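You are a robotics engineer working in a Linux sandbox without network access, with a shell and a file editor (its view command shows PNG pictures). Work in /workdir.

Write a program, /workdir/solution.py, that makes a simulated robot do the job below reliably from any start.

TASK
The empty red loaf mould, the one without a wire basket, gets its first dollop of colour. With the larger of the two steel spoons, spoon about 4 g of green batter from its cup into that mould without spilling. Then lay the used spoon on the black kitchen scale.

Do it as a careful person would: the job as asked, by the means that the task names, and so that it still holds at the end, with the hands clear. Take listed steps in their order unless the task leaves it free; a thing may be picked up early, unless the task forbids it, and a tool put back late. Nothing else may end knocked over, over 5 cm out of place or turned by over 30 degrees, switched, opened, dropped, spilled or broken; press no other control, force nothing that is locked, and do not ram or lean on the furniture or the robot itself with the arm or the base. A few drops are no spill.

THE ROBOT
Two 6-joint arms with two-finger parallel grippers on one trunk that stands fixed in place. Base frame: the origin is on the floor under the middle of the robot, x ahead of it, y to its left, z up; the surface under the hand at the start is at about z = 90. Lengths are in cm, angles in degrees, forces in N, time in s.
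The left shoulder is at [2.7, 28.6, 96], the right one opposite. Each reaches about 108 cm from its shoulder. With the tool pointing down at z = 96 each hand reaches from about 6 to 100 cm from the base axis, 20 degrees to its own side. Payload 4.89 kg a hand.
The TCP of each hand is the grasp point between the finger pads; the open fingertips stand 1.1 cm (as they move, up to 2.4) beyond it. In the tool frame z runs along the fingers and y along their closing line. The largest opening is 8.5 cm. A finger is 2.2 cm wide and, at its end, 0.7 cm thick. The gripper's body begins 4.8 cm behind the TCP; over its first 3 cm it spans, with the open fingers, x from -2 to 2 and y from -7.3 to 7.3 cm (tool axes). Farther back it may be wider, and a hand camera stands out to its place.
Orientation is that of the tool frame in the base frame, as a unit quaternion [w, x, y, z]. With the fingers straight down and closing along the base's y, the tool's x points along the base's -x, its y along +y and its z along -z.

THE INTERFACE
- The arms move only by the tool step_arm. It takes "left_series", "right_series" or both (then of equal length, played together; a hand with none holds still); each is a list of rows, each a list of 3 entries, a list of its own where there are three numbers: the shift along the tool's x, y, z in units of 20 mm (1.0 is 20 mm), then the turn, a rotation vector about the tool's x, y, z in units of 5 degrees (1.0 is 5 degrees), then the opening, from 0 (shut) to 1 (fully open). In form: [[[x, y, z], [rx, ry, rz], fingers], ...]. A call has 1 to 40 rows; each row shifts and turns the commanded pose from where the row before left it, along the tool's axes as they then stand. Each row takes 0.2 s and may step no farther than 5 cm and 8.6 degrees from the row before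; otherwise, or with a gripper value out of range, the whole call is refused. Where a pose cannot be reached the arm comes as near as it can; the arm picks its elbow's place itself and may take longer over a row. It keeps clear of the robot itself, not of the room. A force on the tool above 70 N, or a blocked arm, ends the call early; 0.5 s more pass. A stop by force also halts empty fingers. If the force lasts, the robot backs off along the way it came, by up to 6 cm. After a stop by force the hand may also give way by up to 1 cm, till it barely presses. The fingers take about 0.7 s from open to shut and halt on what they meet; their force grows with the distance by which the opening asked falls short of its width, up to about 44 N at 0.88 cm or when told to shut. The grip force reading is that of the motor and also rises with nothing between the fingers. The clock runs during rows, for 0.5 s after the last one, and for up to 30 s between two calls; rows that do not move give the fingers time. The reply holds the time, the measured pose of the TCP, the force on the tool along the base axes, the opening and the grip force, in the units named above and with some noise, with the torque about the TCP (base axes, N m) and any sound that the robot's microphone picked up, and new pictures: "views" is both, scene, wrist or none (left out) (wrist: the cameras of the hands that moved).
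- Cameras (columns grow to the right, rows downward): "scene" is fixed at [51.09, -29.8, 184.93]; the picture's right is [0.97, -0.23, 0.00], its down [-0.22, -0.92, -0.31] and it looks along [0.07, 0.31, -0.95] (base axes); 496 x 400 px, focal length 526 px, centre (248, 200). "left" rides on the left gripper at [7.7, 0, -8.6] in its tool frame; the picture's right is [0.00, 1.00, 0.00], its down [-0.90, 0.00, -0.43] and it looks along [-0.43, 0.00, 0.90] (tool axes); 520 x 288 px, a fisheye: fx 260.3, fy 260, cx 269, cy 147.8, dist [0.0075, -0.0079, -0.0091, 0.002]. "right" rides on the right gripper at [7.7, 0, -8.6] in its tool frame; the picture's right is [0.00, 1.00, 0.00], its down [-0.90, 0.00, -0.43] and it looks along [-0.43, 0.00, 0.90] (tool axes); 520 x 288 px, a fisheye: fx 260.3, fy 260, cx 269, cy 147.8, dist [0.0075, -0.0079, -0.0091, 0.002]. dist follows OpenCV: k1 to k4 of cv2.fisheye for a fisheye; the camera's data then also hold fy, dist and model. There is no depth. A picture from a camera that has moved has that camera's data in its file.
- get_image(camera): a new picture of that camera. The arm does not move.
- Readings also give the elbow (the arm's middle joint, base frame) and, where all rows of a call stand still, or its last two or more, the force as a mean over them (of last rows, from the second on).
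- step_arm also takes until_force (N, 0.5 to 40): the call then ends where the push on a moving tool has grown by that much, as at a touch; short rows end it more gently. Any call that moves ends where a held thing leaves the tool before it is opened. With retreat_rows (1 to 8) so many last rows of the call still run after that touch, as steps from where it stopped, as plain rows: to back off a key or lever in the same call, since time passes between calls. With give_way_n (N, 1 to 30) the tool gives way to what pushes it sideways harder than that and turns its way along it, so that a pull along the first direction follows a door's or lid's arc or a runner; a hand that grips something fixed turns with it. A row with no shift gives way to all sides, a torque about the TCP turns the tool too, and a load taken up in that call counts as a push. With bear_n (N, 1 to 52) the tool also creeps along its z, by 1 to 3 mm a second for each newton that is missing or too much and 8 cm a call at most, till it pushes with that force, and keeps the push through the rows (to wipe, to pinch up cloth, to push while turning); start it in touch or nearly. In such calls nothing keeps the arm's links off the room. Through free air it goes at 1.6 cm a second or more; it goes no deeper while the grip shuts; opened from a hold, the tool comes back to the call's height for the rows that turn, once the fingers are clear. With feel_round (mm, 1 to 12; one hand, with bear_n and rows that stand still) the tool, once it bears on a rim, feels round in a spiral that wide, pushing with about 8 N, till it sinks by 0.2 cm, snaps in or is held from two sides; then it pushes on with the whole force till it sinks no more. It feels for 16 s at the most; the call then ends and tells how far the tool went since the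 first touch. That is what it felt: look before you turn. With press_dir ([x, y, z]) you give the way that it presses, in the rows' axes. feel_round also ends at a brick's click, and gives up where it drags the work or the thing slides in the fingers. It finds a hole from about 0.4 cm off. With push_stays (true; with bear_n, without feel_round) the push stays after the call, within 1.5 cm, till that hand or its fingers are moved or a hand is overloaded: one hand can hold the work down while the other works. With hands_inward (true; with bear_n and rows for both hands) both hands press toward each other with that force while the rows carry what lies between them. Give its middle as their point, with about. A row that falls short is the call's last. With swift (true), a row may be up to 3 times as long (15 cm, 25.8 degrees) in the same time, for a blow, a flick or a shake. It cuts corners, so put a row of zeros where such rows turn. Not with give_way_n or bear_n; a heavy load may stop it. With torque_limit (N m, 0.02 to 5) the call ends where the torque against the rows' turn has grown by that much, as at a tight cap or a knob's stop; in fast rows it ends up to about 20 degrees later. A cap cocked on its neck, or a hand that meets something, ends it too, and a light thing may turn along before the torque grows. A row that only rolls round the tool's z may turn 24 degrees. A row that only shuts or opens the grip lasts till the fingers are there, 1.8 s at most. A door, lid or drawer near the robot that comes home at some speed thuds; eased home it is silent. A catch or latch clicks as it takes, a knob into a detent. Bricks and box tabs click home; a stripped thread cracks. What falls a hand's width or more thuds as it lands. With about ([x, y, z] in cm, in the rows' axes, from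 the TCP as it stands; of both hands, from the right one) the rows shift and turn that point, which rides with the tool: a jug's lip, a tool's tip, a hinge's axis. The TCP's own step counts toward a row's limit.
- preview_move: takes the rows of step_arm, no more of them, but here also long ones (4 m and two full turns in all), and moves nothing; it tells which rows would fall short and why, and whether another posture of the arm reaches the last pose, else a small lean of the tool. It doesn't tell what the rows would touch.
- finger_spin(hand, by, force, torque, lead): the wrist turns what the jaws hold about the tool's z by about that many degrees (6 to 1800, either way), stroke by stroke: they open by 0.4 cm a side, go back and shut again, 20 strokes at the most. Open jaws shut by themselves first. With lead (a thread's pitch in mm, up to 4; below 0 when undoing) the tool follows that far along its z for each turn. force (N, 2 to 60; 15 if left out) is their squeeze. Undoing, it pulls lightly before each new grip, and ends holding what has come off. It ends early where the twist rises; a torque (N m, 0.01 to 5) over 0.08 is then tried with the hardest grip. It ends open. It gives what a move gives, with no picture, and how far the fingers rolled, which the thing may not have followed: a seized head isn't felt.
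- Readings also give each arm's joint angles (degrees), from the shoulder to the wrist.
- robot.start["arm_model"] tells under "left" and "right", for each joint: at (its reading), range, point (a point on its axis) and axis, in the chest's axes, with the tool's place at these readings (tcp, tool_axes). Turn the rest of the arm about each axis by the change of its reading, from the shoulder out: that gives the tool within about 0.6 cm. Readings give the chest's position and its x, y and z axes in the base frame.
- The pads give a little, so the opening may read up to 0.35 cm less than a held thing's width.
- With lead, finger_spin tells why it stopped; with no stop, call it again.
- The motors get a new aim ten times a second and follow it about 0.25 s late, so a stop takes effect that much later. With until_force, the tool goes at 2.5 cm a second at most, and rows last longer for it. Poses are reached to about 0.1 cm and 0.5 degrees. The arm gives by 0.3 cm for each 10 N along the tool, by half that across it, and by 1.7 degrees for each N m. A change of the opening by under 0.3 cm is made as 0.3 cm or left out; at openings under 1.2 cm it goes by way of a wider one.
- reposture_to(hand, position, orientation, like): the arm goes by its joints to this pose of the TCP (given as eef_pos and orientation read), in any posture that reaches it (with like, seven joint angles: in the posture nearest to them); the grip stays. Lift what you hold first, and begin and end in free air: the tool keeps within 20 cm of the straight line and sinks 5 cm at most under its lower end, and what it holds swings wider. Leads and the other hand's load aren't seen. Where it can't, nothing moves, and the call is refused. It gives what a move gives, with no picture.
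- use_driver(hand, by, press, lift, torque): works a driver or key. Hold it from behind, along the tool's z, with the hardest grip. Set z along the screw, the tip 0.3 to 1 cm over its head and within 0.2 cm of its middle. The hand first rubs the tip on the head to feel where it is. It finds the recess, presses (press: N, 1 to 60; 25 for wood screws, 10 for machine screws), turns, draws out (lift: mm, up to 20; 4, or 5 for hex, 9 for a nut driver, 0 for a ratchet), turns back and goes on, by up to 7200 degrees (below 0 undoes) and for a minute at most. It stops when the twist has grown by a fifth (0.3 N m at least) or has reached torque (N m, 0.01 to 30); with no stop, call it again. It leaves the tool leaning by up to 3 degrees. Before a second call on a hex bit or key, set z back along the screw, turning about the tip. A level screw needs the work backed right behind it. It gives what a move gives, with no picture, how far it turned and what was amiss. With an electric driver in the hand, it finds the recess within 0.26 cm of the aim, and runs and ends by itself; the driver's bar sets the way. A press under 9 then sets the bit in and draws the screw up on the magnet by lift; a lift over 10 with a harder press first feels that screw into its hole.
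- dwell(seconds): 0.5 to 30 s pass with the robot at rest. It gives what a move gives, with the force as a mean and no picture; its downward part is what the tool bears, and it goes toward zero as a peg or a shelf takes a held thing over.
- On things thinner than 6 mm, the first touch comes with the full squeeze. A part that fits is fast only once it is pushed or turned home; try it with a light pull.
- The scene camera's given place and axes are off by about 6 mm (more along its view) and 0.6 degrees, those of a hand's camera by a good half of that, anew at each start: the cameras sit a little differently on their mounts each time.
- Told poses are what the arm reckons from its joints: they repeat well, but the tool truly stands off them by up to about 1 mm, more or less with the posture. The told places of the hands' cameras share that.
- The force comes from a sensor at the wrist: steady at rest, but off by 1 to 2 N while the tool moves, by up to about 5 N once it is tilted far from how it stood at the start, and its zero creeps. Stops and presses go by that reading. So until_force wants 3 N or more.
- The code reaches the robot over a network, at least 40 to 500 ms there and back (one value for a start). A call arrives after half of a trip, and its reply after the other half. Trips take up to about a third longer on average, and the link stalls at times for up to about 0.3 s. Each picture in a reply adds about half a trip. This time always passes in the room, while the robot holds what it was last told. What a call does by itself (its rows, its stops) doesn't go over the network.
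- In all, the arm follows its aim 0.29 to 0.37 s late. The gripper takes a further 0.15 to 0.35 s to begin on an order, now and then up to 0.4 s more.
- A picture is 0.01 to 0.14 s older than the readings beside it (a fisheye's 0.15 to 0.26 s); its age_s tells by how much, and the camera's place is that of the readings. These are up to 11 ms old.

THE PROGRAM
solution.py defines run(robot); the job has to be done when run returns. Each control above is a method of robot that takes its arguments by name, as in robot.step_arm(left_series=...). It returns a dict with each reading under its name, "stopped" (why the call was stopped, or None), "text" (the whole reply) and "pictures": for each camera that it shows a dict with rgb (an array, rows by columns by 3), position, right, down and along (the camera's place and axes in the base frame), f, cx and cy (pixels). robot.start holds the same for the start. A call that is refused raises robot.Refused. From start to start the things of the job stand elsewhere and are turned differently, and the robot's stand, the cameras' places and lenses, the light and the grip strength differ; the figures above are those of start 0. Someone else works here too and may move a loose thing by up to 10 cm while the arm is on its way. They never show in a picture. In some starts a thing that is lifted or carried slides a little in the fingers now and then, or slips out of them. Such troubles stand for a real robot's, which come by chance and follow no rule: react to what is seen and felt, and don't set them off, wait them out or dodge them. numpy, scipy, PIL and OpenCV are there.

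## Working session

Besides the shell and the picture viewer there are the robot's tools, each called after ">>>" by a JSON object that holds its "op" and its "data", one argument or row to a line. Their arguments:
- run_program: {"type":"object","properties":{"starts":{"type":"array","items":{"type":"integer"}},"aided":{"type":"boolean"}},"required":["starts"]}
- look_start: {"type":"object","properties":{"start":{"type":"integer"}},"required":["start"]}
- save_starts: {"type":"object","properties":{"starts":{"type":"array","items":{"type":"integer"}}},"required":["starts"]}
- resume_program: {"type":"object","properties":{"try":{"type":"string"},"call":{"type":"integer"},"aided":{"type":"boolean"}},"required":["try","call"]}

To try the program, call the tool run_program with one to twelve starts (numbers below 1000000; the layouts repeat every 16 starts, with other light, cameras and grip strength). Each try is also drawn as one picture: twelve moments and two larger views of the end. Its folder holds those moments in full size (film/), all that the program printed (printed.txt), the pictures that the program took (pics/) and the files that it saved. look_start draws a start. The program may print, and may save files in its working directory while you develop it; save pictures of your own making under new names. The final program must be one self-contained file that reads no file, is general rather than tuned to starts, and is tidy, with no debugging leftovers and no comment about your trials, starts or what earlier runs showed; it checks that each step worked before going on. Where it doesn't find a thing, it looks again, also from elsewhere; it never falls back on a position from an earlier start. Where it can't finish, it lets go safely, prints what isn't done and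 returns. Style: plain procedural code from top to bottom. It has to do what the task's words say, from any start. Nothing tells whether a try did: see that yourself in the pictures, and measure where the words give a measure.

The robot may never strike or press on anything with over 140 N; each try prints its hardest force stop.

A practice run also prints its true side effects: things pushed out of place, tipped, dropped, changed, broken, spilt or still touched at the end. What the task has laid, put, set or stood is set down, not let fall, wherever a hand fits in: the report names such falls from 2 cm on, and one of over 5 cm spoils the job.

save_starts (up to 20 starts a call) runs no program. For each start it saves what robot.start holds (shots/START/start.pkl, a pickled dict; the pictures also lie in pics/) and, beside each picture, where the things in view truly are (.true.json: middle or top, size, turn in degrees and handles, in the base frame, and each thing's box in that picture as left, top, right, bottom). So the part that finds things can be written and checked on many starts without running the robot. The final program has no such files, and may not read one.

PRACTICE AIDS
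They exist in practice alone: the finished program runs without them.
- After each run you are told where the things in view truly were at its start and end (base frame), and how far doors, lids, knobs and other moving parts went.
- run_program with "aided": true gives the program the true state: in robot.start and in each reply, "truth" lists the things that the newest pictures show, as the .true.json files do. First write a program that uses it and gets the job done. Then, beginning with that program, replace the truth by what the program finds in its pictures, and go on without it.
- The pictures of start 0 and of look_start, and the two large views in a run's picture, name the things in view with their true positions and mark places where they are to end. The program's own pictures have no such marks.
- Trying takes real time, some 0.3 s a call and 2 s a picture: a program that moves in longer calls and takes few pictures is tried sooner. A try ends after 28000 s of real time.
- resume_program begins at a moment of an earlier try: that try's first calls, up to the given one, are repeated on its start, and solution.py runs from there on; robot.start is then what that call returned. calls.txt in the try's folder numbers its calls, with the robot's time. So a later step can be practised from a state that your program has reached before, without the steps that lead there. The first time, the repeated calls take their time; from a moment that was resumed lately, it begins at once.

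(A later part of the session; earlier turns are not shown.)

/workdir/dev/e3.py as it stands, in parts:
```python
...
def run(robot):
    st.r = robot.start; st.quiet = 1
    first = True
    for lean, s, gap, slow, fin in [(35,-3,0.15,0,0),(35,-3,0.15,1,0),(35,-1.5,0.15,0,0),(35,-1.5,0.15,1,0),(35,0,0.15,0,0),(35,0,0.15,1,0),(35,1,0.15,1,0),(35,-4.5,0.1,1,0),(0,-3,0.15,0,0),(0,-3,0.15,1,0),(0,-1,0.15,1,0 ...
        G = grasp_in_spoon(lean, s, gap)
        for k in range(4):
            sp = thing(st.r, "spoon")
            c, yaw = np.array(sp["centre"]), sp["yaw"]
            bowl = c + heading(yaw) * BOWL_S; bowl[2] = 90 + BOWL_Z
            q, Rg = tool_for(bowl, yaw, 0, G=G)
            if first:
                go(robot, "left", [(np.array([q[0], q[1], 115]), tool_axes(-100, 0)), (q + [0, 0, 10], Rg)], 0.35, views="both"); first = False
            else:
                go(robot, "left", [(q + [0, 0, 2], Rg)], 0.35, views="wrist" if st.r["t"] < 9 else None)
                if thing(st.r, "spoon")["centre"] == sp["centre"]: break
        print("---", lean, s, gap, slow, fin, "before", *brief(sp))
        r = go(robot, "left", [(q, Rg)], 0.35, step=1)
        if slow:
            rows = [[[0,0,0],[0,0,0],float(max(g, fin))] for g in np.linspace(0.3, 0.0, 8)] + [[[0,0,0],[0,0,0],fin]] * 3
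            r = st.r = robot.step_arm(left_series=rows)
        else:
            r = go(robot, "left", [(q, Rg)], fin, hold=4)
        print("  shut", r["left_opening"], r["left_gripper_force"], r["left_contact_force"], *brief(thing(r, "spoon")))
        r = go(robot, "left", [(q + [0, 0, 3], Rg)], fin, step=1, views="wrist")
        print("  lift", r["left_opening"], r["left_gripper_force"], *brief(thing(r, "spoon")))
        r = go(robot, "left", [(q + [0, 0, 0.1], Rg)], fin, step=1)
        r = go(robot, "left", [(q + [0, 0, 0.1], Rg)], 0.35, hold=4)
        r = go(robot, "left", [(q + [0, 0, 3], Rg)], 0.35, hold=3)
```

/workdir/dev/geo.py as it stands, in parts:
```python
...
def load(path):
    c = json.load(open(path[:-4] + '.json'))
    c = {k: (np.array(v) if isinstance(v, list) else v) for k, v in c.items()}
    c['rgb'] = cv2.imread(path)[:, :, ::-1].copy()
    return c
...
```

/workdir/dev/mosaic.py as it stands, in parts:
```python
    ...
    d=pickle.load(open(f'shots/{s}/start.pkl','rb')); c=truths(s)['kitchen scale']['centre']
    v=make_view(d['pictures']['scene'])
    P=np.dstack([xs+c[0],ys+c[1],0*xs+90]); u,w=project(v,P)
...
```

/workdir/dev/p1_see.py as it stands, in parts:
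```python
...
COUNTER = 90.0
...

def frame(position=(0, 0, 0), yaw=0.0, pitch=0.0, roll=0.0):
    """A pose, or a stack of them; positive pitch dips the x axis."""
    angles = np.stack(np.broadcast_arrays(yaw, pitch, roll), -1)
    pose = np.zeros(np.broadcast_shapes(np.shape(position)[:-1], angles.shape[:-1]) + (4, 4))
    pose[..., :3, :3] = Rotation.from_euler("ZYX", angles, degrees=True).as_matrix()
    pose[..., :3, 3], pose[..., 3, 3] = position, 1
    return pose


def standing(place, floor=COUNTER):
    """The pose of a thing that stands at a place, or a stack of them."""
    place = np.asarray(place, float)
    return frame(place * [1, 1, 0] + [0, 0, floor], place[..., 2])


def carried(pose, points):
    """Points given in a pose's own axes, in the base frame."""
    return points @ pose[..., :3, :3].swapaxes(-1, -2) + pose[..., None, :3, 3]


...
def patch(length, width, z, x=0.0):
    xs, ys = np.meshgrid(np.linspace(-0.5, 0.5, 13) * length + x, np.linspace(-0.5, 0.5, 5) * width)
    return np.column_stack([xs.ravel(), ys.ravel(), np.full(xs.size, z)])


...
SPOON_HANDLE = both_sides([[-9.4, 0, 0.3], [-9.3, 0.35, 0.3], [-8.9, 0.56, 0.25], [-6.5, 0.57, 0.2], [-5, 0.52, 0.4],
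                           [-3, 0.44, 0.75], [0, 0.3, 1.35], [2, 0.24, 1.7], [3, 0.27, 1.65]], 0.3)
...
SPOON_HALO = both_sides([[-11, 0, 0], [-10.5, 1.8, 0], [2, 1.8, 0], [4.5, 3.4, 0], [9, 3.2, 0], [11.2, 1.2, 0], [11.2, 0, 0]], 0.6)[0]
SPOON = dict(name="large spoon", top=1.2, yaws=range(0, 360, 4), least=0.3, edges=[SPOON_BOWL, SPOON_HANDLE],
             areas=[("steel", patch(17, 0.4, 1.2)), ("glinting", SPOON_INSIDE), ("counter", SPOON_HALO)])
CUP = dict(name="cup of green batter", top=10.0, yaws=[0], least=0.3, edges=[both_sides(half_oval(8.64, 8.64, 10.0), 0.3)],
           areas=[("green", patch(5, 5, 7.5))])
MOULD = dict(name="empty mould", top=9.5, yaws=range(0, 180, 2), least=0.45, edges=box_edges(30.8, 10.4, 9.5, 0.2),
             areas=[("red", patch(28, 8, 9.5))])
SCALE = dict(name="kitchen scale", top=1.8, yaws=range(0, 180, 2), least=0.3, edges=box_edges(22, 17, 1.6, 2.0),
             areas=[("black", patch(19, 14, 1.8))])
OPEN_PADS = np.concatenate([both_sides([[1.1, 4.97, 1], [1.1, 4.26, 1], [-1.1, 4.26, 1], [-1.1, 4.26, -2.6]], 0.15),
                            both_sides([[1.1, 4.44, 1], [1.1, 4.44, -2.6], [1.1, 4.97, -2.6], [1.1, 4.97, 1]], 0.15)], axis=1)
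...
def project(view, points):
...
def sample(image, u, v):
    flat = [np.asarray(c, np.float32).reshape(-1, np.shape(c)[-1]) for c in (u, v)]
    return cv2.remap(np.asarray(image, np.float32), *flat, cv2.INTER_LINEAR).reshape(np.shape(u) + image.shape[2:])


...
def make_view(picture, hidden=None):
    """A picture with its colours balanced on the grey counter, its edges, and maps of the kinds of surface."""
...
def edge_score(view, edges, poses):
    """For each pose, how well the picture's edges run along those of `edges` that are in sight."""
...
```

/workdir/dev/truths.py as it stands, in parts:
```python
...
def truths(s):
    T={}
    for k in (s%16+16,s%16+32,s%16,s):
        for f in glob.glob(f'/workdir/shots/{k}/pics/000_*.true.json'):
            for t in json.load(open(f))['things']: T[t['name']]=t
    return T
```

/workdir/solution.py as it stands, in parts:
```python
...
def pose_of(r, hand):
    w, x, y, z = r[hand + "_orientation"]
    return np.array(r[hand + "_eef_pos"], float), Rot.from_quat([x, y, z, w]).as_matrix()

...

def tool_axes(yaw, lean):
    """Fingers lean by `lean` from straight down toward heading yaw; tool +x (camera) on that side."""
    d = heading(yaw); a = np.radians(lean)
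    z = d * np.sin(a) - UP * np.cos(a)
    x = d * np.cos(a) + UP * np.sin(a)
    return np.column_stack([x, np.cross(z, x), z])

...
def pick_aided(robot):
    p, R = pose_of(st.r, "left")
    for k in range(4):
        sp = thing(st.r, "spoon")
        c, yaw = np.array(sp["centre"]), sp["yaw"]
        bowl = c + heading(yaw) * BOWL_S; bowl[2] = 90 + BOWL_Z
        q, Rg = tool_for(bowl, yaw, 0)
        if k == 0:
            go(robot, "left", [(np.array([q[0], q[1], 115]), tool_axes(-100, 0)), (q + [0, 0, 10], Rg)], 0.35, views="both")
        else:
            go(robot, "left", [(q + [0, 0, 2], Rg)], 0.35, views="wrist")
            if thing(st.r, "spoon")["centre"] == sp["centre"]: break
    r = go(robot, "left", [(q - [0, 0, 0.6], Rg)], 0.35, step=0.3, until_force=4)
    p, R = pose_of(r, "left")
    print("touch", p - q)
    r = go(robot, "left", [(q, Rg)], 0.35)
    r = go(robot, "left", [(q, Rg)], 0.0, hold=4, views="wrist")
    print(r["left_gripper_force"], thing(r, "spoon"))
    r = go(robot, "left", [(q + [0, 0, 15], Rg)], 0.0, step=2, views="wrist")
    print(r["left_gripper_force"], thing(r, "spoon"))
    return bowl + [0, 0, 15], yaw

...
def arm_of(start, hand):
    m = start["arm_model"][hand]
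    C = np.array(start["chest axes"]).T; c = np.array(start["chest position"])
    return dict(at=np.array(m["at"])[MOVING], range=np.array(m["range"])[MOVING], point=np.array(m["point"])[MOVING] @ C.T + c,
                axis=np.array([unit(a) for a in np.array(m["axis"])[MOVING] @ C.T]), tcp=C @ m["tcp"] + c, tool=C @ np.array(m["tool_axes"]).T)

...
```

View /workdir/v/a.png

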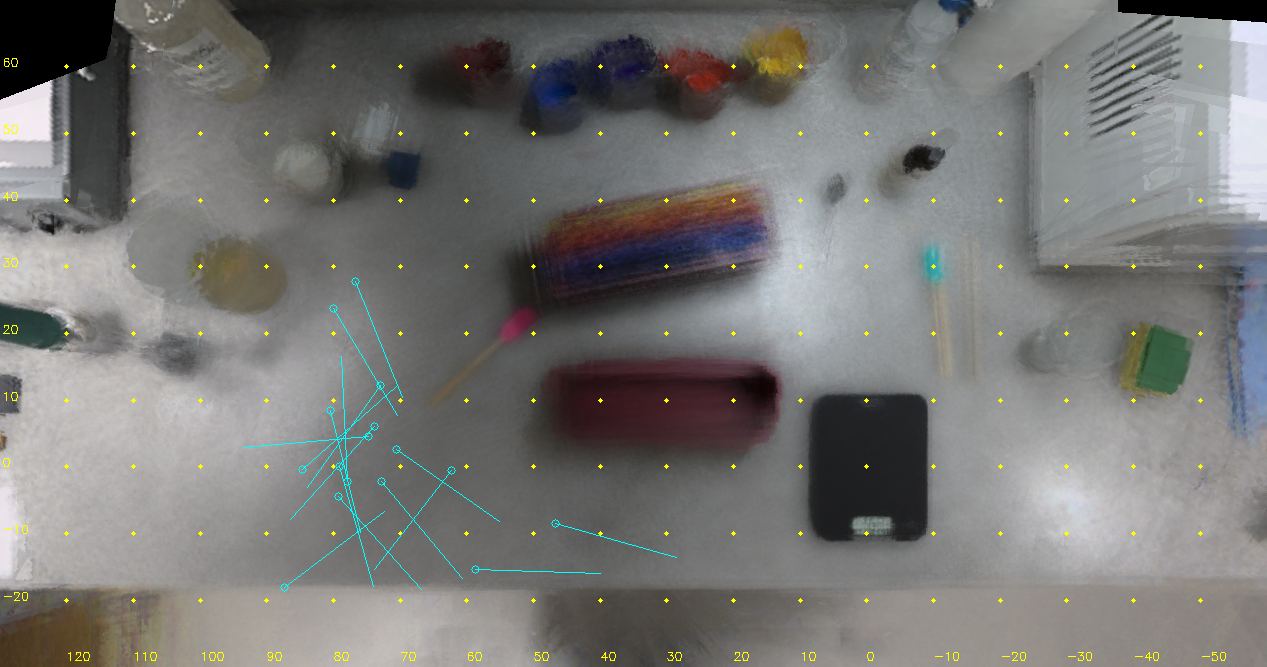

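```bash
cd /workdir; cat > dev/p2_move.py <<'E'


# ---------------------------------------------------------------- the arm

def grasp(lean, flipped=False):
    """The tool's pose in the spoon's axes, with the fingertips round the handle and just off the counter."""
    tips = (GRIP_AT, 0, 0.2 + 1.1 * np.sin(np.radians(lean)))
    return frame(tips, 180 * flipped, -lean, 180) @ frame((0, 0, -2.4))


def raised(pose, height):
    return frame((0, 0, height)) @ pose


def tool_pose(reading, side="left"):
    pose = frame(reading[side + "_eef_pos"])
    pose[:3, :3] = Rotation.from_quat(np.roll(reading[side + "_orientation"], -1)).as_matrix()
    return pose


def arm_model(start):
    """The left arm's six moving joints, in the base frame."""
    model, moving = start["arm_model"]["left"], [0, 1, 3, 4, 5, 6]
    chest = frame(start["chest position"])
    chest[:3, :3] = np.transpose(start["chest axes"])
    tool = frame(model["tcp"])
    tool[:3, :3] = np.transpose(model["tool_axes"])
    axes = np.array(model["axis"])[moving] @ chest[:3, :3].T
    return dict(moving=moving, at=np.array(model["at"])[moving], range=np.array(model["range"])[moving], tool=chest @ tool,
                points=carried(chest, np.array(model["point"])[moving]), axes=axes / np.linalg.norm(axes, axis=1)[:, None])


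def forward(arm, joints):
    """The tool's pose at these joint angles, and a point and the axis of each joint."""
    turns = Rotation.from_rotvec(arm["axes"] * (joints - arm["at"])[:, None], degrees=True).as_matrix()
    pose, points, axes = np.eye(4), [], []
    for point, axis, turn in zip(arm["points"], arm["axes"], turns):
        points.append(pose[:3, :3] @ point + pose[:3, 3])
        axes.append(pose[:3, :3] @ axis)
        pose[:3, 3] += pose[:3, :3] @ (point - turn @ point)
        pose[:3, :3] = pose[:3, :3] @ turn
    return pose @ arm["tool"], np.array(points), np.array(axes)


def joints_for(arm, target):
    """Joint angles that reach a pose well inside their ranges and with the elbow bent, or None."""
    joints = arm["at"].copy()
    for _ in range(30):
        tool, points, axes = forward(arm, joints)
        miss = np.r_[target[:3, 3] - tool[:3, 3], 20 * Rotation.from_matrix(target[:3, :3] @ tool[:3, :3].T).as_rotvec()]
        if np.abs(miss).max() < 0.05:
            joints[5] = (joints[5] + 180) % 360 - 180
            inside = (arm["range"][:, 0] + 5 < joints) & (joints < arm["range"][:, 1] - 5)
            return joints if inside.all() and joints[2] > 18 and 12 < joints[4] < 168 else None
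        jacobian = np.vstack([np.cross(axes, tool[:3, 3] - points).T, 20 * axes.T])
        change = np.degrees(np.linalg.solve(jacobian.T @ jacobian + 0.2 * np.eye(6), jacobian.T @ miss))
        joints += change * min(1, 25 / np.abs(change[:5]).max())
    return None


def clearance(rig, target):
    """The least gap of hand and wrist to the counter, the cup and the mould at a pose; negative if it is out of reach."""
    joints = joints_for(rig["arm"], target)
    if joints is None:
        return -100.0
    centres = np.vstack([carried(target, HAND_BALLS[:, :3]), forward(rig["arm"], joints)[1][3:5]])
    radii = np.r_[HAND_BALLS[:, 3], 6.0, 6.0]
    gaps = [(centres[:, 2] - radii - COUNTER)[-2:]]
    for thing, half, rounding in ((CUP, (0, 0), 4.4), (MOULD, (15.4, 5.2), 0)):
        local = carried(np.linalg.inv(standing(rig["places"][thing["name"]])), centres)
        beside = np.linalg.norm(np.maximum(np.abs(local[:, :2]) - half, 0), axis=1) - rounding
        gaps.append(np.hypot(np.maximum(beside, 0), np.maximum(local[:, 2] - thing["top"], 0)) - radii)
    return np.concatenate(gaps).min()


def rows_through(pose, targets, fingers, stride):
    rows = []
    for target in targets:
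        shift = target[:3, 3] - pose[:3, 3]
        turn = Rotation.from_matrix(pose[:3, :3].T @ target[:3, :3]).as_rotvec(degrees=True)
        count = int(max(np.linalg.norm(shift) / stride, np.linalg.norm(turn) / 7.5)) + 1
        for i in range(count):
            axes = pose[:3, :3] @ Rotation.from_rotvec(turn * i / count, degrees=True).as_matrix()
            rows.append([(shift @ axes / count / 2).tolist(), (turn / count / 5).tolist(), fingers])
        pose = target
    return rows


def move(rig, targets, stride=4.0, rest=0, look=False, until_force=None):
    """Moves the left tool through poses and rests for some rows. Tells whether it ended at a touch."""
    rows = rows_through(tool_pose(rig["now"]), targets, rig["fingers"], stride)
    rows += [[[0, 0, 0], [0, 0, 0], rig["fingers"]]] * (rest + 2 * look)
    for first in range(0, len(rows), 40):
        options = {"until_force": until_force} if until_force else {}
        if look and first + 40 >= len(rows):
            options["views"] = "wrist"
        rig["now"] = rig["robot"].step_arm(left_series=rows[first:first + 40], **options)
        stopped = rig["now"]["stopped"]
        if rig["hold"] is not None:
            if stopped:
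                rig["now"] = rig["robot"].dwell(seconds=0.5)
            if rig["now"]["left_opening"] < 0.15:
                rig["hold"] = None
                raise Setback("the spoon has slipped out of the fingers")
        if stopped and until_force:
            return True
        if stopped:
            raise Setback(f"a move was stopped ({stopped})")
    if targets and np.linalg.norm(tool_pose(rig["now"])[:3, 3] - targets[-1][:3, 3]) > 1.5:
        raise Setback("the hand fell short of its aim")
    return False


def travel(rig, target, look=False):
    """Goes to a pose above the things on the counter, the long way round where the wrist's stop lies between."""
    arm, here = rig["arm"], tool_pose(rig["now"])
    start, end = np.array(rig["now"]["left_joint angles"])[arm["moving"]], joints_for(arm, target)
    if end is None:
        raise Setback("a pose is out of reach")
    path = [here, target]
    if abs(end[5] - start[5]) > 70:
        shares = np.linspace(0, 1, int(np.abs(end - start).max() / 6.5) + 2)[1:-1]
        path[1:1] = [forward(arm, start + (end - start) * share)[0] for share in shares]
    lowest = np.array([[0, 0, 2.4]]) if rig["hold"] is None else carried(rig["hold"], SPOON_HALO * [0.85, 0.5, 0])
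    lacking = np.maximum(TRAVEL_HEIGHT - carried(np.array(path), lowest)[..., 2].min(-1), 0)
    lifts = np.maximum(lacking, np.convolve(lacking, np.ones(5) / 5, "full")[2:-2])
    path = [raised(pose, lift) for pose, lift in zip(path, lifts)]
    move(rig, path[int(lifts[0] < 0.5):] + [target] * int(lifts[-1] > 0), look=look)


def set_fingers(rig, opening):
    rig["fingers"] = opening
    move(rig, [], rest=4)
    return rig["now"]["left_opening"]


# ---------------------------------------------------------------- finding the things

def measure_camera_shift(start):
    """How far the hand camera sits off its given place, in the tool's axes, from where it shows the open finger pads."""
    view, tool = make_view(start["pictures"]["left"]), tool_pose(start)
    shift, score = climb(lambda shifts: edge_score(view, OPEN_PADS, tool @ frame(-shifts)), (0, 0, 0), [0.35] * 3, count=600)
    return shift if score > 0.5 else np.zeros(3)


def hand_view(rig, hide_spoon=True):
    """The hand camera's newest picture, with the fingers and a held spoon masked."""
    if "left" not in (rig["now"].get("pictures") or {}):
        move(rig, [], look=True)
    picture, tool = dict(rig["now"]["pictures"]["left"]), tool_pose(rig["now"])
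    picture["position"] = picture["position"] + tool[:3, :3] @ rig["camera_shift"]
    picture["axes"] = np.column_stack([picture["right"], picture["down"], picture["along"]])
    shapes = [carried(tool, part) for part in GRIPPER_SHAPES]
    if hide_spoon and rig["hold"] is not None:
        shapes += [carried(tool @ rig["hold"], part[0][part[0, :, 0] > GRIP_AT]) for part in SPOON["edges"]]
    hidden = np.zeros(picture["rgb"].shape[:2], np.uint8)
    for shape in shapes:
        cv2.fillConvexPoly(hidden, cv2.convexHull(np.column_stack(project(picture, shape)).astype(np.int32)), 1)
    return make_view(picture, cv2.dilate(hidden, np.ones((13, 13))) > 0)


def scene_view(rig):
    return make_view(rig["robot"].get_image(camera="scene")["pictures"]["scene"])


def working_yaw(rig, spot):
    """A heading for the hand over a spot: away from the shoulder, and well short of the wrist's stop."""
    x, y = spot[:2] - rig["arm"]["points"][0, :2]
    return np.degrees(np.arctan2(y, x)) - 25


def viewpoint(rig, thing, spot):
    """The tool pose, with a held spoon level, from which the camera sees a spot clear of fingers and spoon."""
    tool = frame(yaw=working_yaw(rig, spot)) @ (SLANTED if rig["hold"] is None else np.linalg.inv(rig["hold"]))
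    sight = (-0.23, 0, 0.97) if rig["hold"] is None else (-0.22, -0.33, 0.92)
    tool[:3, 3] = [*spot[:2], COUNTER + thing["top"]] - tool[:3, :3] @ (CAMERA_AT + 36 * np.array(sight))
    return tool


def spots_to_search(rig, thing):
    """Where the thing was last seen, then where the scene camera shows its like, then all along the counter."""
    if thing["name"] in rig["places"]:
        yield rig["places"][thing["name"]]
    for sweep in SWEEP:
        for place, score in find(scene_view(rig), thing, *WORK_AREA):
            if score > 0.5 * thing["least"]:
                yield place
        yield from np.array(sweep, float)


def locate(rig, thing):
    """Finds a thing with the hand camera and notes its place."""
    for spot in spots_to_search(rig, thing):
        for _ in range(3):
            pose = viewpoint(rig, thing, spot)
            if joints_for(rig["arm"], pose) is None:
                break
            travel(rig, pose, look=True)
            place, score = find(hand_view(rig), thing, spot, (16, 16))[0]
            if score < 0.7 * thing["least"]:
                break
            if np.linalg.norm(place[:2] - spot[:2]) < 4:
                if score < thing["least"]:
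                    break
                rig["places"][thing["name"]] = place
                return place
            spot = place
    raise Unfinished(f"the {thing['name']} was not found")


def still_there(rig, thing):
    """Checks from close by that a thing is where it was seen, and notes its place more exactly."""
    view, seen = hand_view(rig), rig["places"][thing["name"]]
    edges, spread = np.concatenate(thing["edges"], axis=1), np.array([0.3, 0.3, 1.2 * (len(thing["yaws"]) > 1)])

    def score(places):
        return edge_score(view, edges, standing(places)) - 0.02 * np.linalg.norm((places - seen) * [1, 1, 0.3], axis=1) ** 2

    place, match = climb(score, seen, spread)
    if match > 0.35:
        rig["places"][thing["name"]] = place
    return match > 0.35
E
cat > dev/p3_job.py <<'E'


# ---------------------------------------------------------------- taking the spoon

def can_grip(rig, place, way):
    target = standing(place) @ way
    return clearance(rig, target) > 1.0 and joints_for(rig["arm"], raised(target, LIFT)) is not None


def can_grip_slanted(rig, place):
    """Only with the wrist on the robot's side of the spoon, where no tall things stand."""
    return np.cos(np.radians(place[2])) > 0.6 and all(can_grip(rig, place + [0, 0, turn], SLANTED) for turn in (-3, 3))


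def free_places(rig, place):
    """Places on the bare counter where the spoon could lie with its handle toward the robot, nearest first."""
    views = [hand_view(rig), scene_view(rig)]
    cup, scale = (rig["places"][thing["name"]] for thing in (CUP, SCALE))
    taken = np.vstack([carried(standing(place), SPOON_HANDLE[0]), carried(standing(cup), CUP["edges"][0][0]),
                       carried(standing(scale), SCALE["edges"][1][0])])
    grid = np.meshgrid(place[0] + np.arange(-20, 21, 2), place[1] + np.arange(-24, 25, 2), [-45, -30])
    places = np.column_stack([values.ravel() for values in grid])
    points = carried(standing(places), patch(24, 7, 0))
    local = carried(np.linalg.inv(standing(place)), points)
    bare = np.max([sample(view["kinds"]["counter"], *project(view, points)) for view in views], axis=0)
    bare[(np.abs(local[..., :2]) < (11, 3.5)).all(-1)] = 1
    inland = points[..., 0].min(-1) - taken[:, 0].min()
    cost = np.linalg.norm(places[:, :2] - place[:2], axis=1) + 150 * (1 - bare.mean(-1)) + 2 * np.maximum(2 - inland, 0)
    return [places[i] for i in np.argsort(cost) if inland[i] > -2 and bare[i].mean() > 0.7]


def plan_turn(rig, place):
    """A grasp from above and a free place to which it can bring the spoon, so that a slanted grasp then fits."""
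    ways = [way for way in (grasp(0), grasp(0, flipped=True)) if all(can_grip(rig, place + [0, 0, turn], way) for turn in (-3, 3))]
    for goal in free_places(rig, place)[:80] if ways else []:
        for way in ways:
            if can_grip(rig, goal, way) and all(can_grip_slanted(rig, goal + [0, 0, turn]) for turn in (-4, 4)):
                return way, goal
    raise Unfinished("there is no room to take the spoon by its handle")


def pick_up(rig, way):
    """Grips the spoon's handle and lifts it."""
    target = standing(rig["places"][SPOON["name"]]) @ way
    travel(rig, raised(target, LIFT))
    move(rig, [raised(target, 3.5)], look=True)
    if not still_there(rig, SPOON):
        raise Setback("the spoon is no longer where it was seen")
    target = standing(rig["places"][SPOON["name"]]) @ way
    move(rig, [raised(target, 2.0), raised(target, -0.6)], stride=0.3, until_force=4)
    height = tool_pose(rig["now"])[2, 3] - target[2, 3] + 0.25
    if height > 0.6:
        raise Setback("the fingers met something above the counter")
    move(rig, [raised(target, max(height, -0.1))])
    if not 0.5 < set_fingers(rig, 0.0) < 1.5:
        set_fingers(rig, AJAR)
        raise Setback("the fingers did not close on the handle")
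    rig["hold"] = np.linalg.inv(tool_pose(rig["now"])) @ standing(rig["places"][SPOON["name"]])
    move(rig, [raised(target, 1.0), raised(target, LIFT)], stride=2.0)


def set_down(rig, spoon):
    """Lowers the spoon to a pose till it touches, lets go and lifts the hand away."""
    target = spoon @ np.linalg.inv(rig["hold"])
    move(rig, [raised(target, 2.5)], stride=2.5)
    if not move(rig, [raised(target, -1.2)], stride=0.25, until_force=3):
        raise Setback("the spoon met nothing to rest on")
    rig["hold"] = None
    set_fingers(rig, AJAR)
    move(rig, [raised(tool_pose(rig["now"]), height) for height in (1.5, LIFT)], stride=2.5)


def take_spoon(rig):
    """Ends with the spoon in the slanted grasp; one that points the wrong way for that is laid round first."""
    for _ in range(3):
        place = locate(rig, SPOON)
        if can_grip_slanted(rig, place):
            return pick_up(rig, SLANTED)
        way, goal = plan_turn(rig, place)
        pick_up(rig, way)
        travel(rig, raised(standing(goal), LIFT) @ np.linalg.inv(rig["hold"]))
        set_down(rig, standing(goal))
        rig["places"][SPOON["name"]] = goal
    raise Unfinished("the spoon could not be laid so that the hand can take it")


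def set_up(robot):
    """Takes the right hand out of the way and notes where the scene camera shows the things."""
    rig = dict(robot=robot, arm=arm_model(robot.start), camera_shift=measure_camera_shift(robot.start),
               fingers=AJAR, hold=None, places={})
    right = tool_pose(robot.start, "right")
    rows = rows_through(right, [frame(RIGHT_HAND_REST - right[:3, 3]) @ right], 1.0, 4.0)
    rig["now"] = robot.step_arm(right_series=rows, left_series=[[[0, 0, 0], [0, 0, 0], AJAR]] * len(rows))
    view = scene_view(rig)
    for thing in (CUP, MOULD, SCALE):
        place, score = find(view, thing, *WORK_AREA)[0]
        rig["places"][thing["name"]] = place if score > 1.4 * thing["least"] else locate(rig, thing)
    return rig
E
cat > dev/p1b_const.py <<'E'


class Setback(Exception):
    """A step went wrong in a way that another look and another go can mend."""


class Unfinished(Exception):
    """The job cannot be finished."""


WORK_AREA = np.array([75.0, 15.0]), (30, 60)
SWEEP = [[(70, 45), (70, 15), (72, -18)], [(68, 65), (88, 55), (88, 25), (88, -8)]]
RIGHT_HAND_REST = np.array([36.0, -58.0, 120.0])
CAMERA_AT = np.array([7.7, 0.0, -8.6])
TRAVEL_HEIGHT = COUNTER + 12.5
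LIFT = 13.0
AJAR = 0.35
GRIP_AT = -2.6
HAND_BALLS = np.array([[0, 0, 1.2, 1.6], [0, 2, -1.5, 1.8], [0, -2, -1.5, 1.8], [0, 3.5, -5.5, 2.6], [0, -3.5, -5.5, 2.6],
                       [0, 0, -10, 4.5], [7.7, 0, -9.5, 3.5], [0, 0, -17, 4.5], [0, 0, -24, 6.0]])
GRIPPER_SHAPES = [np.array([[x, y * side, z] for x, y, z in corners for side in (-1, 1)]) for corners in
                  ([(1.1, 2.3, 2.4), (1.1, 3.2, 1.0), (1.1, 3.4, -3.0), (-6, 3.4, -3.0)], [(1.6, 4.8, -1.0), (2.0, 7.3, -5.0), (-6, 7.3, -5.0)])]
E
cat > dev/dbg.py <<'E'


# ---- debug
import pickle, time as _time
np.set_printoptions(precision=2, suppress=True, linewidth=200)
_N = {'large spoon': 'spoon', 'cup of green batter': 'cup of green batter', 'empty mould': 'empty loaf mould', 'kitchen scale': 'kitchen scale'}
_n = [0]
def _truth(rig, name):
    return next((t for t in rig["now"].get("truth") or [] if t["name"] == _N.get(name, name)), None)
def _dump(rig, tag, **kw):
    _n[0] += 1
    pickle.dump(dict({k: v for k, v in rig.items() if k != "robot"}, **kw), open(f"d{_n[0]:02d}_{tag}.pkl", "wb"))
def _err(rig, thing, place):
    t = _truth(rig, thing["name"])
    if not t: return ""
    per = 360 if thing["name"] == "large spoon" else 1 if thing is CUP else 90
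    return "err %s %.1f tilt %s" % (place[:2] - t["centre"][:2], (place[2] - t["yaw"] + per / 2) % per - per / 2, t.get("tilt"))
_find, _still, _move, _climb, _setup = find, still_there, move, climb, set_up
_rig, _last = {}, [0]
def climb(*a, **k):
    r = _climb(*a, **k); _last[0] = r; return r
def find(view, thing, *a, **k):
    r = _find(view, thing, *a, **k); rig = _rig.get("r")
    hand = "dist" in view
    print("find", "hand" if hand else "scene", thing["name"], r[0][0], "%.2f" % r[0][1], "next %.2f" % r[1][1], _err(rig, thing, r[0][0]) if hand else "")
    if hand: _dump(rig, "find_" + thing["name"].split()[-1], spot=a[0])
    return r
def still_there(rig, thing):
    _dump(rig, "near_" + thing["name"].split()[-1])
    r = _still(rig, thing)
    print("near", thing["name"], _last[0][0], "%.2f" % _last[0][1], _err(rig, thing, _last[0][0]))
    return r
def move(rig, targets, **k):
    _rig["r"] = rig
    try:
        return _move(rig, targets, **k)
    finally:
        n = rig["now"]
        if n["stopped"] or k.get("until_force") or not targets:
            print("  t", n["t"], np.array(n["left_eef_pos"]), "open", n["left_opening"], n["left_gripper_force"], "F", n["left_contact_force"], n["stopped"])
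def set_up(robot):
    r = _setup(robot); print("shift", r["camera_shift"]); return r
E
cat > dev/x1.py <<'E'

def run(robot):
    rig = set_up(robot)
    for attempt in range(5):
        try:
            if rig["hold"] is None: take_spoon(rig)
            move(rig, [], look=True); _dump(rig, "hold"); print(_truth(rig, "spoon"))
            for thing in (MOULD, SCALE, CUP): 
                locate(rig, thing); print(_truth(rig, "spoon"))
            return
        except Setback as e:
            print("SETBACK", e)
            if rig["hold"] is None: set_fingers(rig, AJAR)
E
cat > dev/build.sh <<'E'
#!/bin/bash
# usage: build.sh [extra files]
cd /workdir; cat dev/p1_see.py dev/p1b_const.py dev/p2_move.py dev/p3_job.py "$@" > solution.py; python3 -c "import ast;ast.parse(open('solution.py').read())"
E
chmod +x dev/build.sh
python3 - <<'E'
s=open('/workdir/dev/p2_move.py').read()
s=s.replace('''def raised(pose''','''SLANTED = grasp(40)


def raised(pose''',1)
open('/workdir/dev/p2_move.py','w').write(s)
E
dev/build.sh
cat > dev/t_plan.py <<'E'
import sys, pickle, time
sys.path.insert(0,'dev'); from truths import truths; import geo
exec(open('solution.py').read())
np.set_printoptions(precision=1, suppress=True, linewidth=200)
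for s in range(16):
    d=pickle.load(open(f'shots/{s}/start.pkl','rb')); T=truths(s)
    P=lambda n,a=0:np.array([*T[n]['centre'][:2],T[n]['yaw']+a])
    class R:
        def get_image(self,camera): return d
    rig=dict(robot=R(),now=d,arm=arm_model(d),hold=None,camera_shift=np.zeros(3),places={CUP['name']:P('cup of green batter'),MOULD['name']:P('empty loaf mould'),SCALE['name']:P('kitchen scale',90)})
    sp=P('spoon'); t0=time.time()
    out=f"{s} {sp} direct {can_grip_slanted(rig,sp)} {clearance(rig,standing(sp)@SLANTED):.1f} view {joints_for(rig['arm'],viewpoint(rig,SPOON,sp))}"
    if not can_grip_slanted(rig,sp):
        try:
            way,goal=plan_turn(rig,sp); out+=f" flipped {way[0,0]<0} goal {goal} cl {clearance(rig,standing(goal)@SLANTED):.1f}"
        except Unfinished as e: out+=str(e)
    print(out,f'{time.time()-t0:.1f}s')
E
python3 dev/t_plan.py
```

```text
0 [58.9 10.6 74. ] direct False 2.6 view [-14.3 -21.3 123.2 117.9  52.8 115.4] flipped False goal [ 68.9  30.6 -45. ] cl 11.8 0.4s
1 [ 78.7  62.1 -85. ] direct False 19.5 view [-47.8   0.2 108.2 132.7  57.2 129.9] flipped False goal [ 78.7  62.1 -30. ] cl 12.6 0.4s
2 [61.  44.5 16. ] direct False -100.0 view [-57.3 -32.6 127.  102.9  50.8 103.3] flipped True goal [ 65.   38.5 -45. ] cl 13.1 0.4s
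3 [ 79.5  56.4 -36. ] direct True 12.8 view [-43.8  -0.6 108.9 132.4  57.1 129.5] 0.0s
4 [ 80.8  50.6 131. ] direct False 16.7 view [-39.   -0.  108.4 132.6  57.2 129.8] flipped False goal [ 80.8  50.6 -30. ] cl 11.5 0.4s
5 [63.6 46.  42. ] direct True 9.7 view [-54.2 -27.8 125.8 110.2  51.6 109.1] 0.0s
6 [74.3 46.2 14. ] direct False -100.0 view [-41.3 -10.1 116.6 127.5  55.2 123.9] flipped True goal [ 74.3  46.2 -45. ] cl 13.4 0.4s
7 [90.7 48.2 31. ] direct True 9.2 view [-31.3  13.1  94.3 134.6  59.5 135.5] 0.0s
8 [94.1 46.2 22. ] direct False 9.0 view [-28.4  17.4  88.8 134.3  60.2 137. ]there is no room to take the spoon by its handle 0.0s
9 [ 69.1  53.1 -42. ] direct True 14.3 view [-52.  -17.1 121.1 122.2  53.7 118.9] 0.0s
10 [  77.1   56.3 -177. ] direct False -100.0 view [-45.8  -4.  111.9 131.   56.4 127.7] flipped False goal [ 77.1  62.3 -30. ] cl 12.7 0.4s
11 [59.3 22.3 88. ] direct False 0.1 view [-31.4 -29.4 126.2 107.8  51.3 107.2]there is no room to take the spoon by its handle 0.0s
12 [72.2 35.8 55. ] direct False 4.7 view [-34.2 -13.1 118.7 125.4  54.5 121.9] flipped False goal [ 72.2  35.8 -45. ] cl 12.3 0.4s
13 [ 72.   46.1 -38. ] direct True 12.6 view [-43.4 -13.7 119.  124.9  54.4 121.5] 0.0s
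14 [ 62.6  52.8 127. ] direct False 18.9 view [-61.2 -28.  125.8 109.7  51.5 108.8] flipped False goal [ 70.6  46.8 -45. ] cl 13.8 0.4s
15 [65.5 34.7 40. ] direct True 10.4 view [-40.1 -24.  124.4 114.9  52.3 112.9] 0.0s
```

```bash
cd /workdir; python3 - <<'E'
s=open('dev/p2_move.py').read()
s=s.replace('''def grasp(lean, flipped=False):''','''def grasp(along, lean, flipped=False):''').replace("tips = (GRIP_AT, 0, 0.2 + 1.1 * np.sin(np.radians(lean)))","tips = (along, 0, 0.2 + 1.1 * np.sin(np.radians(abs(lean))))")
s=s.replace('''SLANTED = grasp(40)
''','''SLANTED = grasp(GRIP_AT, 40)
FROM_ABOVE = [grasp(along, lean, flipped) for lean in (0, 20, -20) for along in (0.3, GRIP_AT) for flipped in (False, True)]
''')
s=s.replace("joints[2] > 18","joints[2] > 14")
open('dev/p2_move.py','w').write(s)
s=open('dev/p1b_const.py').read()
s=s[:s.index('HAND_BALLS')]+'''FINGER_BALLS = np.array([[0, 1.9, 1.3, 1.3], [0, 3.3, -2.2, 1.9], [0, 4.8, -5.0, 1.4], [0, 5.6, -7.1, 1.4]])
HAND_BALLS = np.vstack([FINGER_BALLS, FINGER_BALLS * [1, -1, 1, 1], [0, 0, -10, 4.3], [7.7, 0, -9.5, 3.5], [0, 0, -17, 4.5], [0, 0, -24, 6]])
GRIPPER_SHAPES = [np.array([[x, y * side, z] for x, y, z in corners for side in (-1, 1)]) for corners in
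                  ([(1.1, 2.3, 2.4), (1.1, 3.0, 1.0), (1.1, 3.2, -3.0), (-6, 3.2, -3.0)], [(1.6, 4.5, -1.6), (1.0, 6.8, -7.0), (-6, 6.8, -7.0)])]
'''
open('dev/p1b_const.py','w').write(s)
s=open('dev/p3_job.py').read()
a=s.index('def can_grip(');b=s.index('def free_places')
s=s[:a]+'''def room_to_grip(rig, place, way):
    """The clearance of a grasp of the spoon, allowing for some error in its yaw; negative if the arm cannot do it."""
    targets = [standing(place + [0, 0, turn]) @ way for turn in (-3, 3)]
    return min(clearance(rig, pose) for pose in [*targets, raised(targets[0], LIFT)])


def can_grip_slanted(rig, place):
    """Only with the wrist on the robot's side of the spoon, where no tall things stand."""
    return np.cos(np.radians(place[2])) > 0.6 and room_to_grip(rig, place, SLANTED) > 1.5


'''+s[b:]
a=s.index('def plan_turn(');b=s.index('def pick_up')
s=s[:a]+'''def plan_turn(rig, place):
    """A grasp from above and a free place to which it can bring the spoon, so that a slanted grasp then fits."""
    rooms = [min(room_to_grip(rig, place, way), 2.5) for way in FROM_ABOVE]
    goals = free_places(rig, place)[:40]
    for index in np.argsort(np.negative(rooms), kind="stable"):
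        for goal in goals if rooms[index] > -0.5 else []:
            if room_to_grip(rig, goal, FROM_ABOVE[index]) > 1.5 and all(can_grip_slanted(rig, goal + [0, 0, turn]) for turn in (-5, 5)):
                return FROM_ABOVE[index], goal
    raise Unfinished("there is no room to take the spoon by its handle")


'''+s[b:]
open('dev/p3_job.py','w').write(s)
s=open('dev/t_plan.py').read()
s=s.replace('flipped {way[0,0]<0}','way {[i for i,w in enumerate(FROM_ABOVE) if w is way]} {room_to_grip(rig,sp,way):.1f}').replace(" view {joints_for(rig['arm'],viewpoint(rig,SPOON,sp))}","")
open('dev/t_plan.py','w').write(s)
E
dev/build.sh; python3 dev/t_plan.py; dev/build.sh dev/dbg.py dev/x1.py
```

```text
0 [58.9 10.6 74. ] direct False 2.6 way [0] 8.7 goal [ 68.9  30.6 -45. ] cl 11.8 0.4s
1 [ 78.7  62.1 -85. ] direct False 19.5 way [0] 20.8 goal [ 78.7  62.1 -30. ] cl 12.6 0.4s
2 [61.  44.5 16. ] direct False -100.0 way [1] 20.8 goal [ 65.   38.5 -45. ] cl 13.1 0.4s
3 [ 79.5  56.4 -36. ] direct True 12.8 0.0s
4 [ 80.8  50.6 131. ] direct False 16.7 way [0] 20.8 goal [ 80.8  50.6 -30. ] cl 11.5 0.5s
5 [63.6 46.  42. ] direct True 9.7 0.0s
6 [74.3 46.2 14. ] direct False -100.0 way [1] 20.8 goal [ 74.3  46.2 -45. ] cl 13.4 0.4s
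7 [90.7 48.2 31. ] direct True 9.2 0.0s
8 [94.1 46.2 22. ] direct False 9.0 way [9] 16.2 goal [ 94.1  46.2 -30. ] cl 10.7 0.6s
9 [ 69.1  53.1 -42. ] direct True 14.3 0.0s
10 [  77.1   56.3 -177. ] direct False -100.0 way [0] 20.8 goal [ 77.1  62.3 -30. ] cl 12.7 0.4s
11 [59.3 22.3 88. ] direct False -0.4 way [5] 4.4 goal [ 73.3  32.3 -30. ] cl 10.2 0.4s
12 [72.2 35.8 55. ] direct False 4.7 way [0] 14.2 goal [ 72.2  35.8 -45. ] cl 12.3 0.5s
13 [ 72.   46.1 -38. ] direct True 12.6 0.0s
14 [ 62.6  52.8 127. ] direct False 18.9 way [0] 20.8 goal [ 70.6  46.8 -45. ] cl 13.8 0.5s
15 [65.5 34.7 40. ] direct True 10.4 0.0s
```

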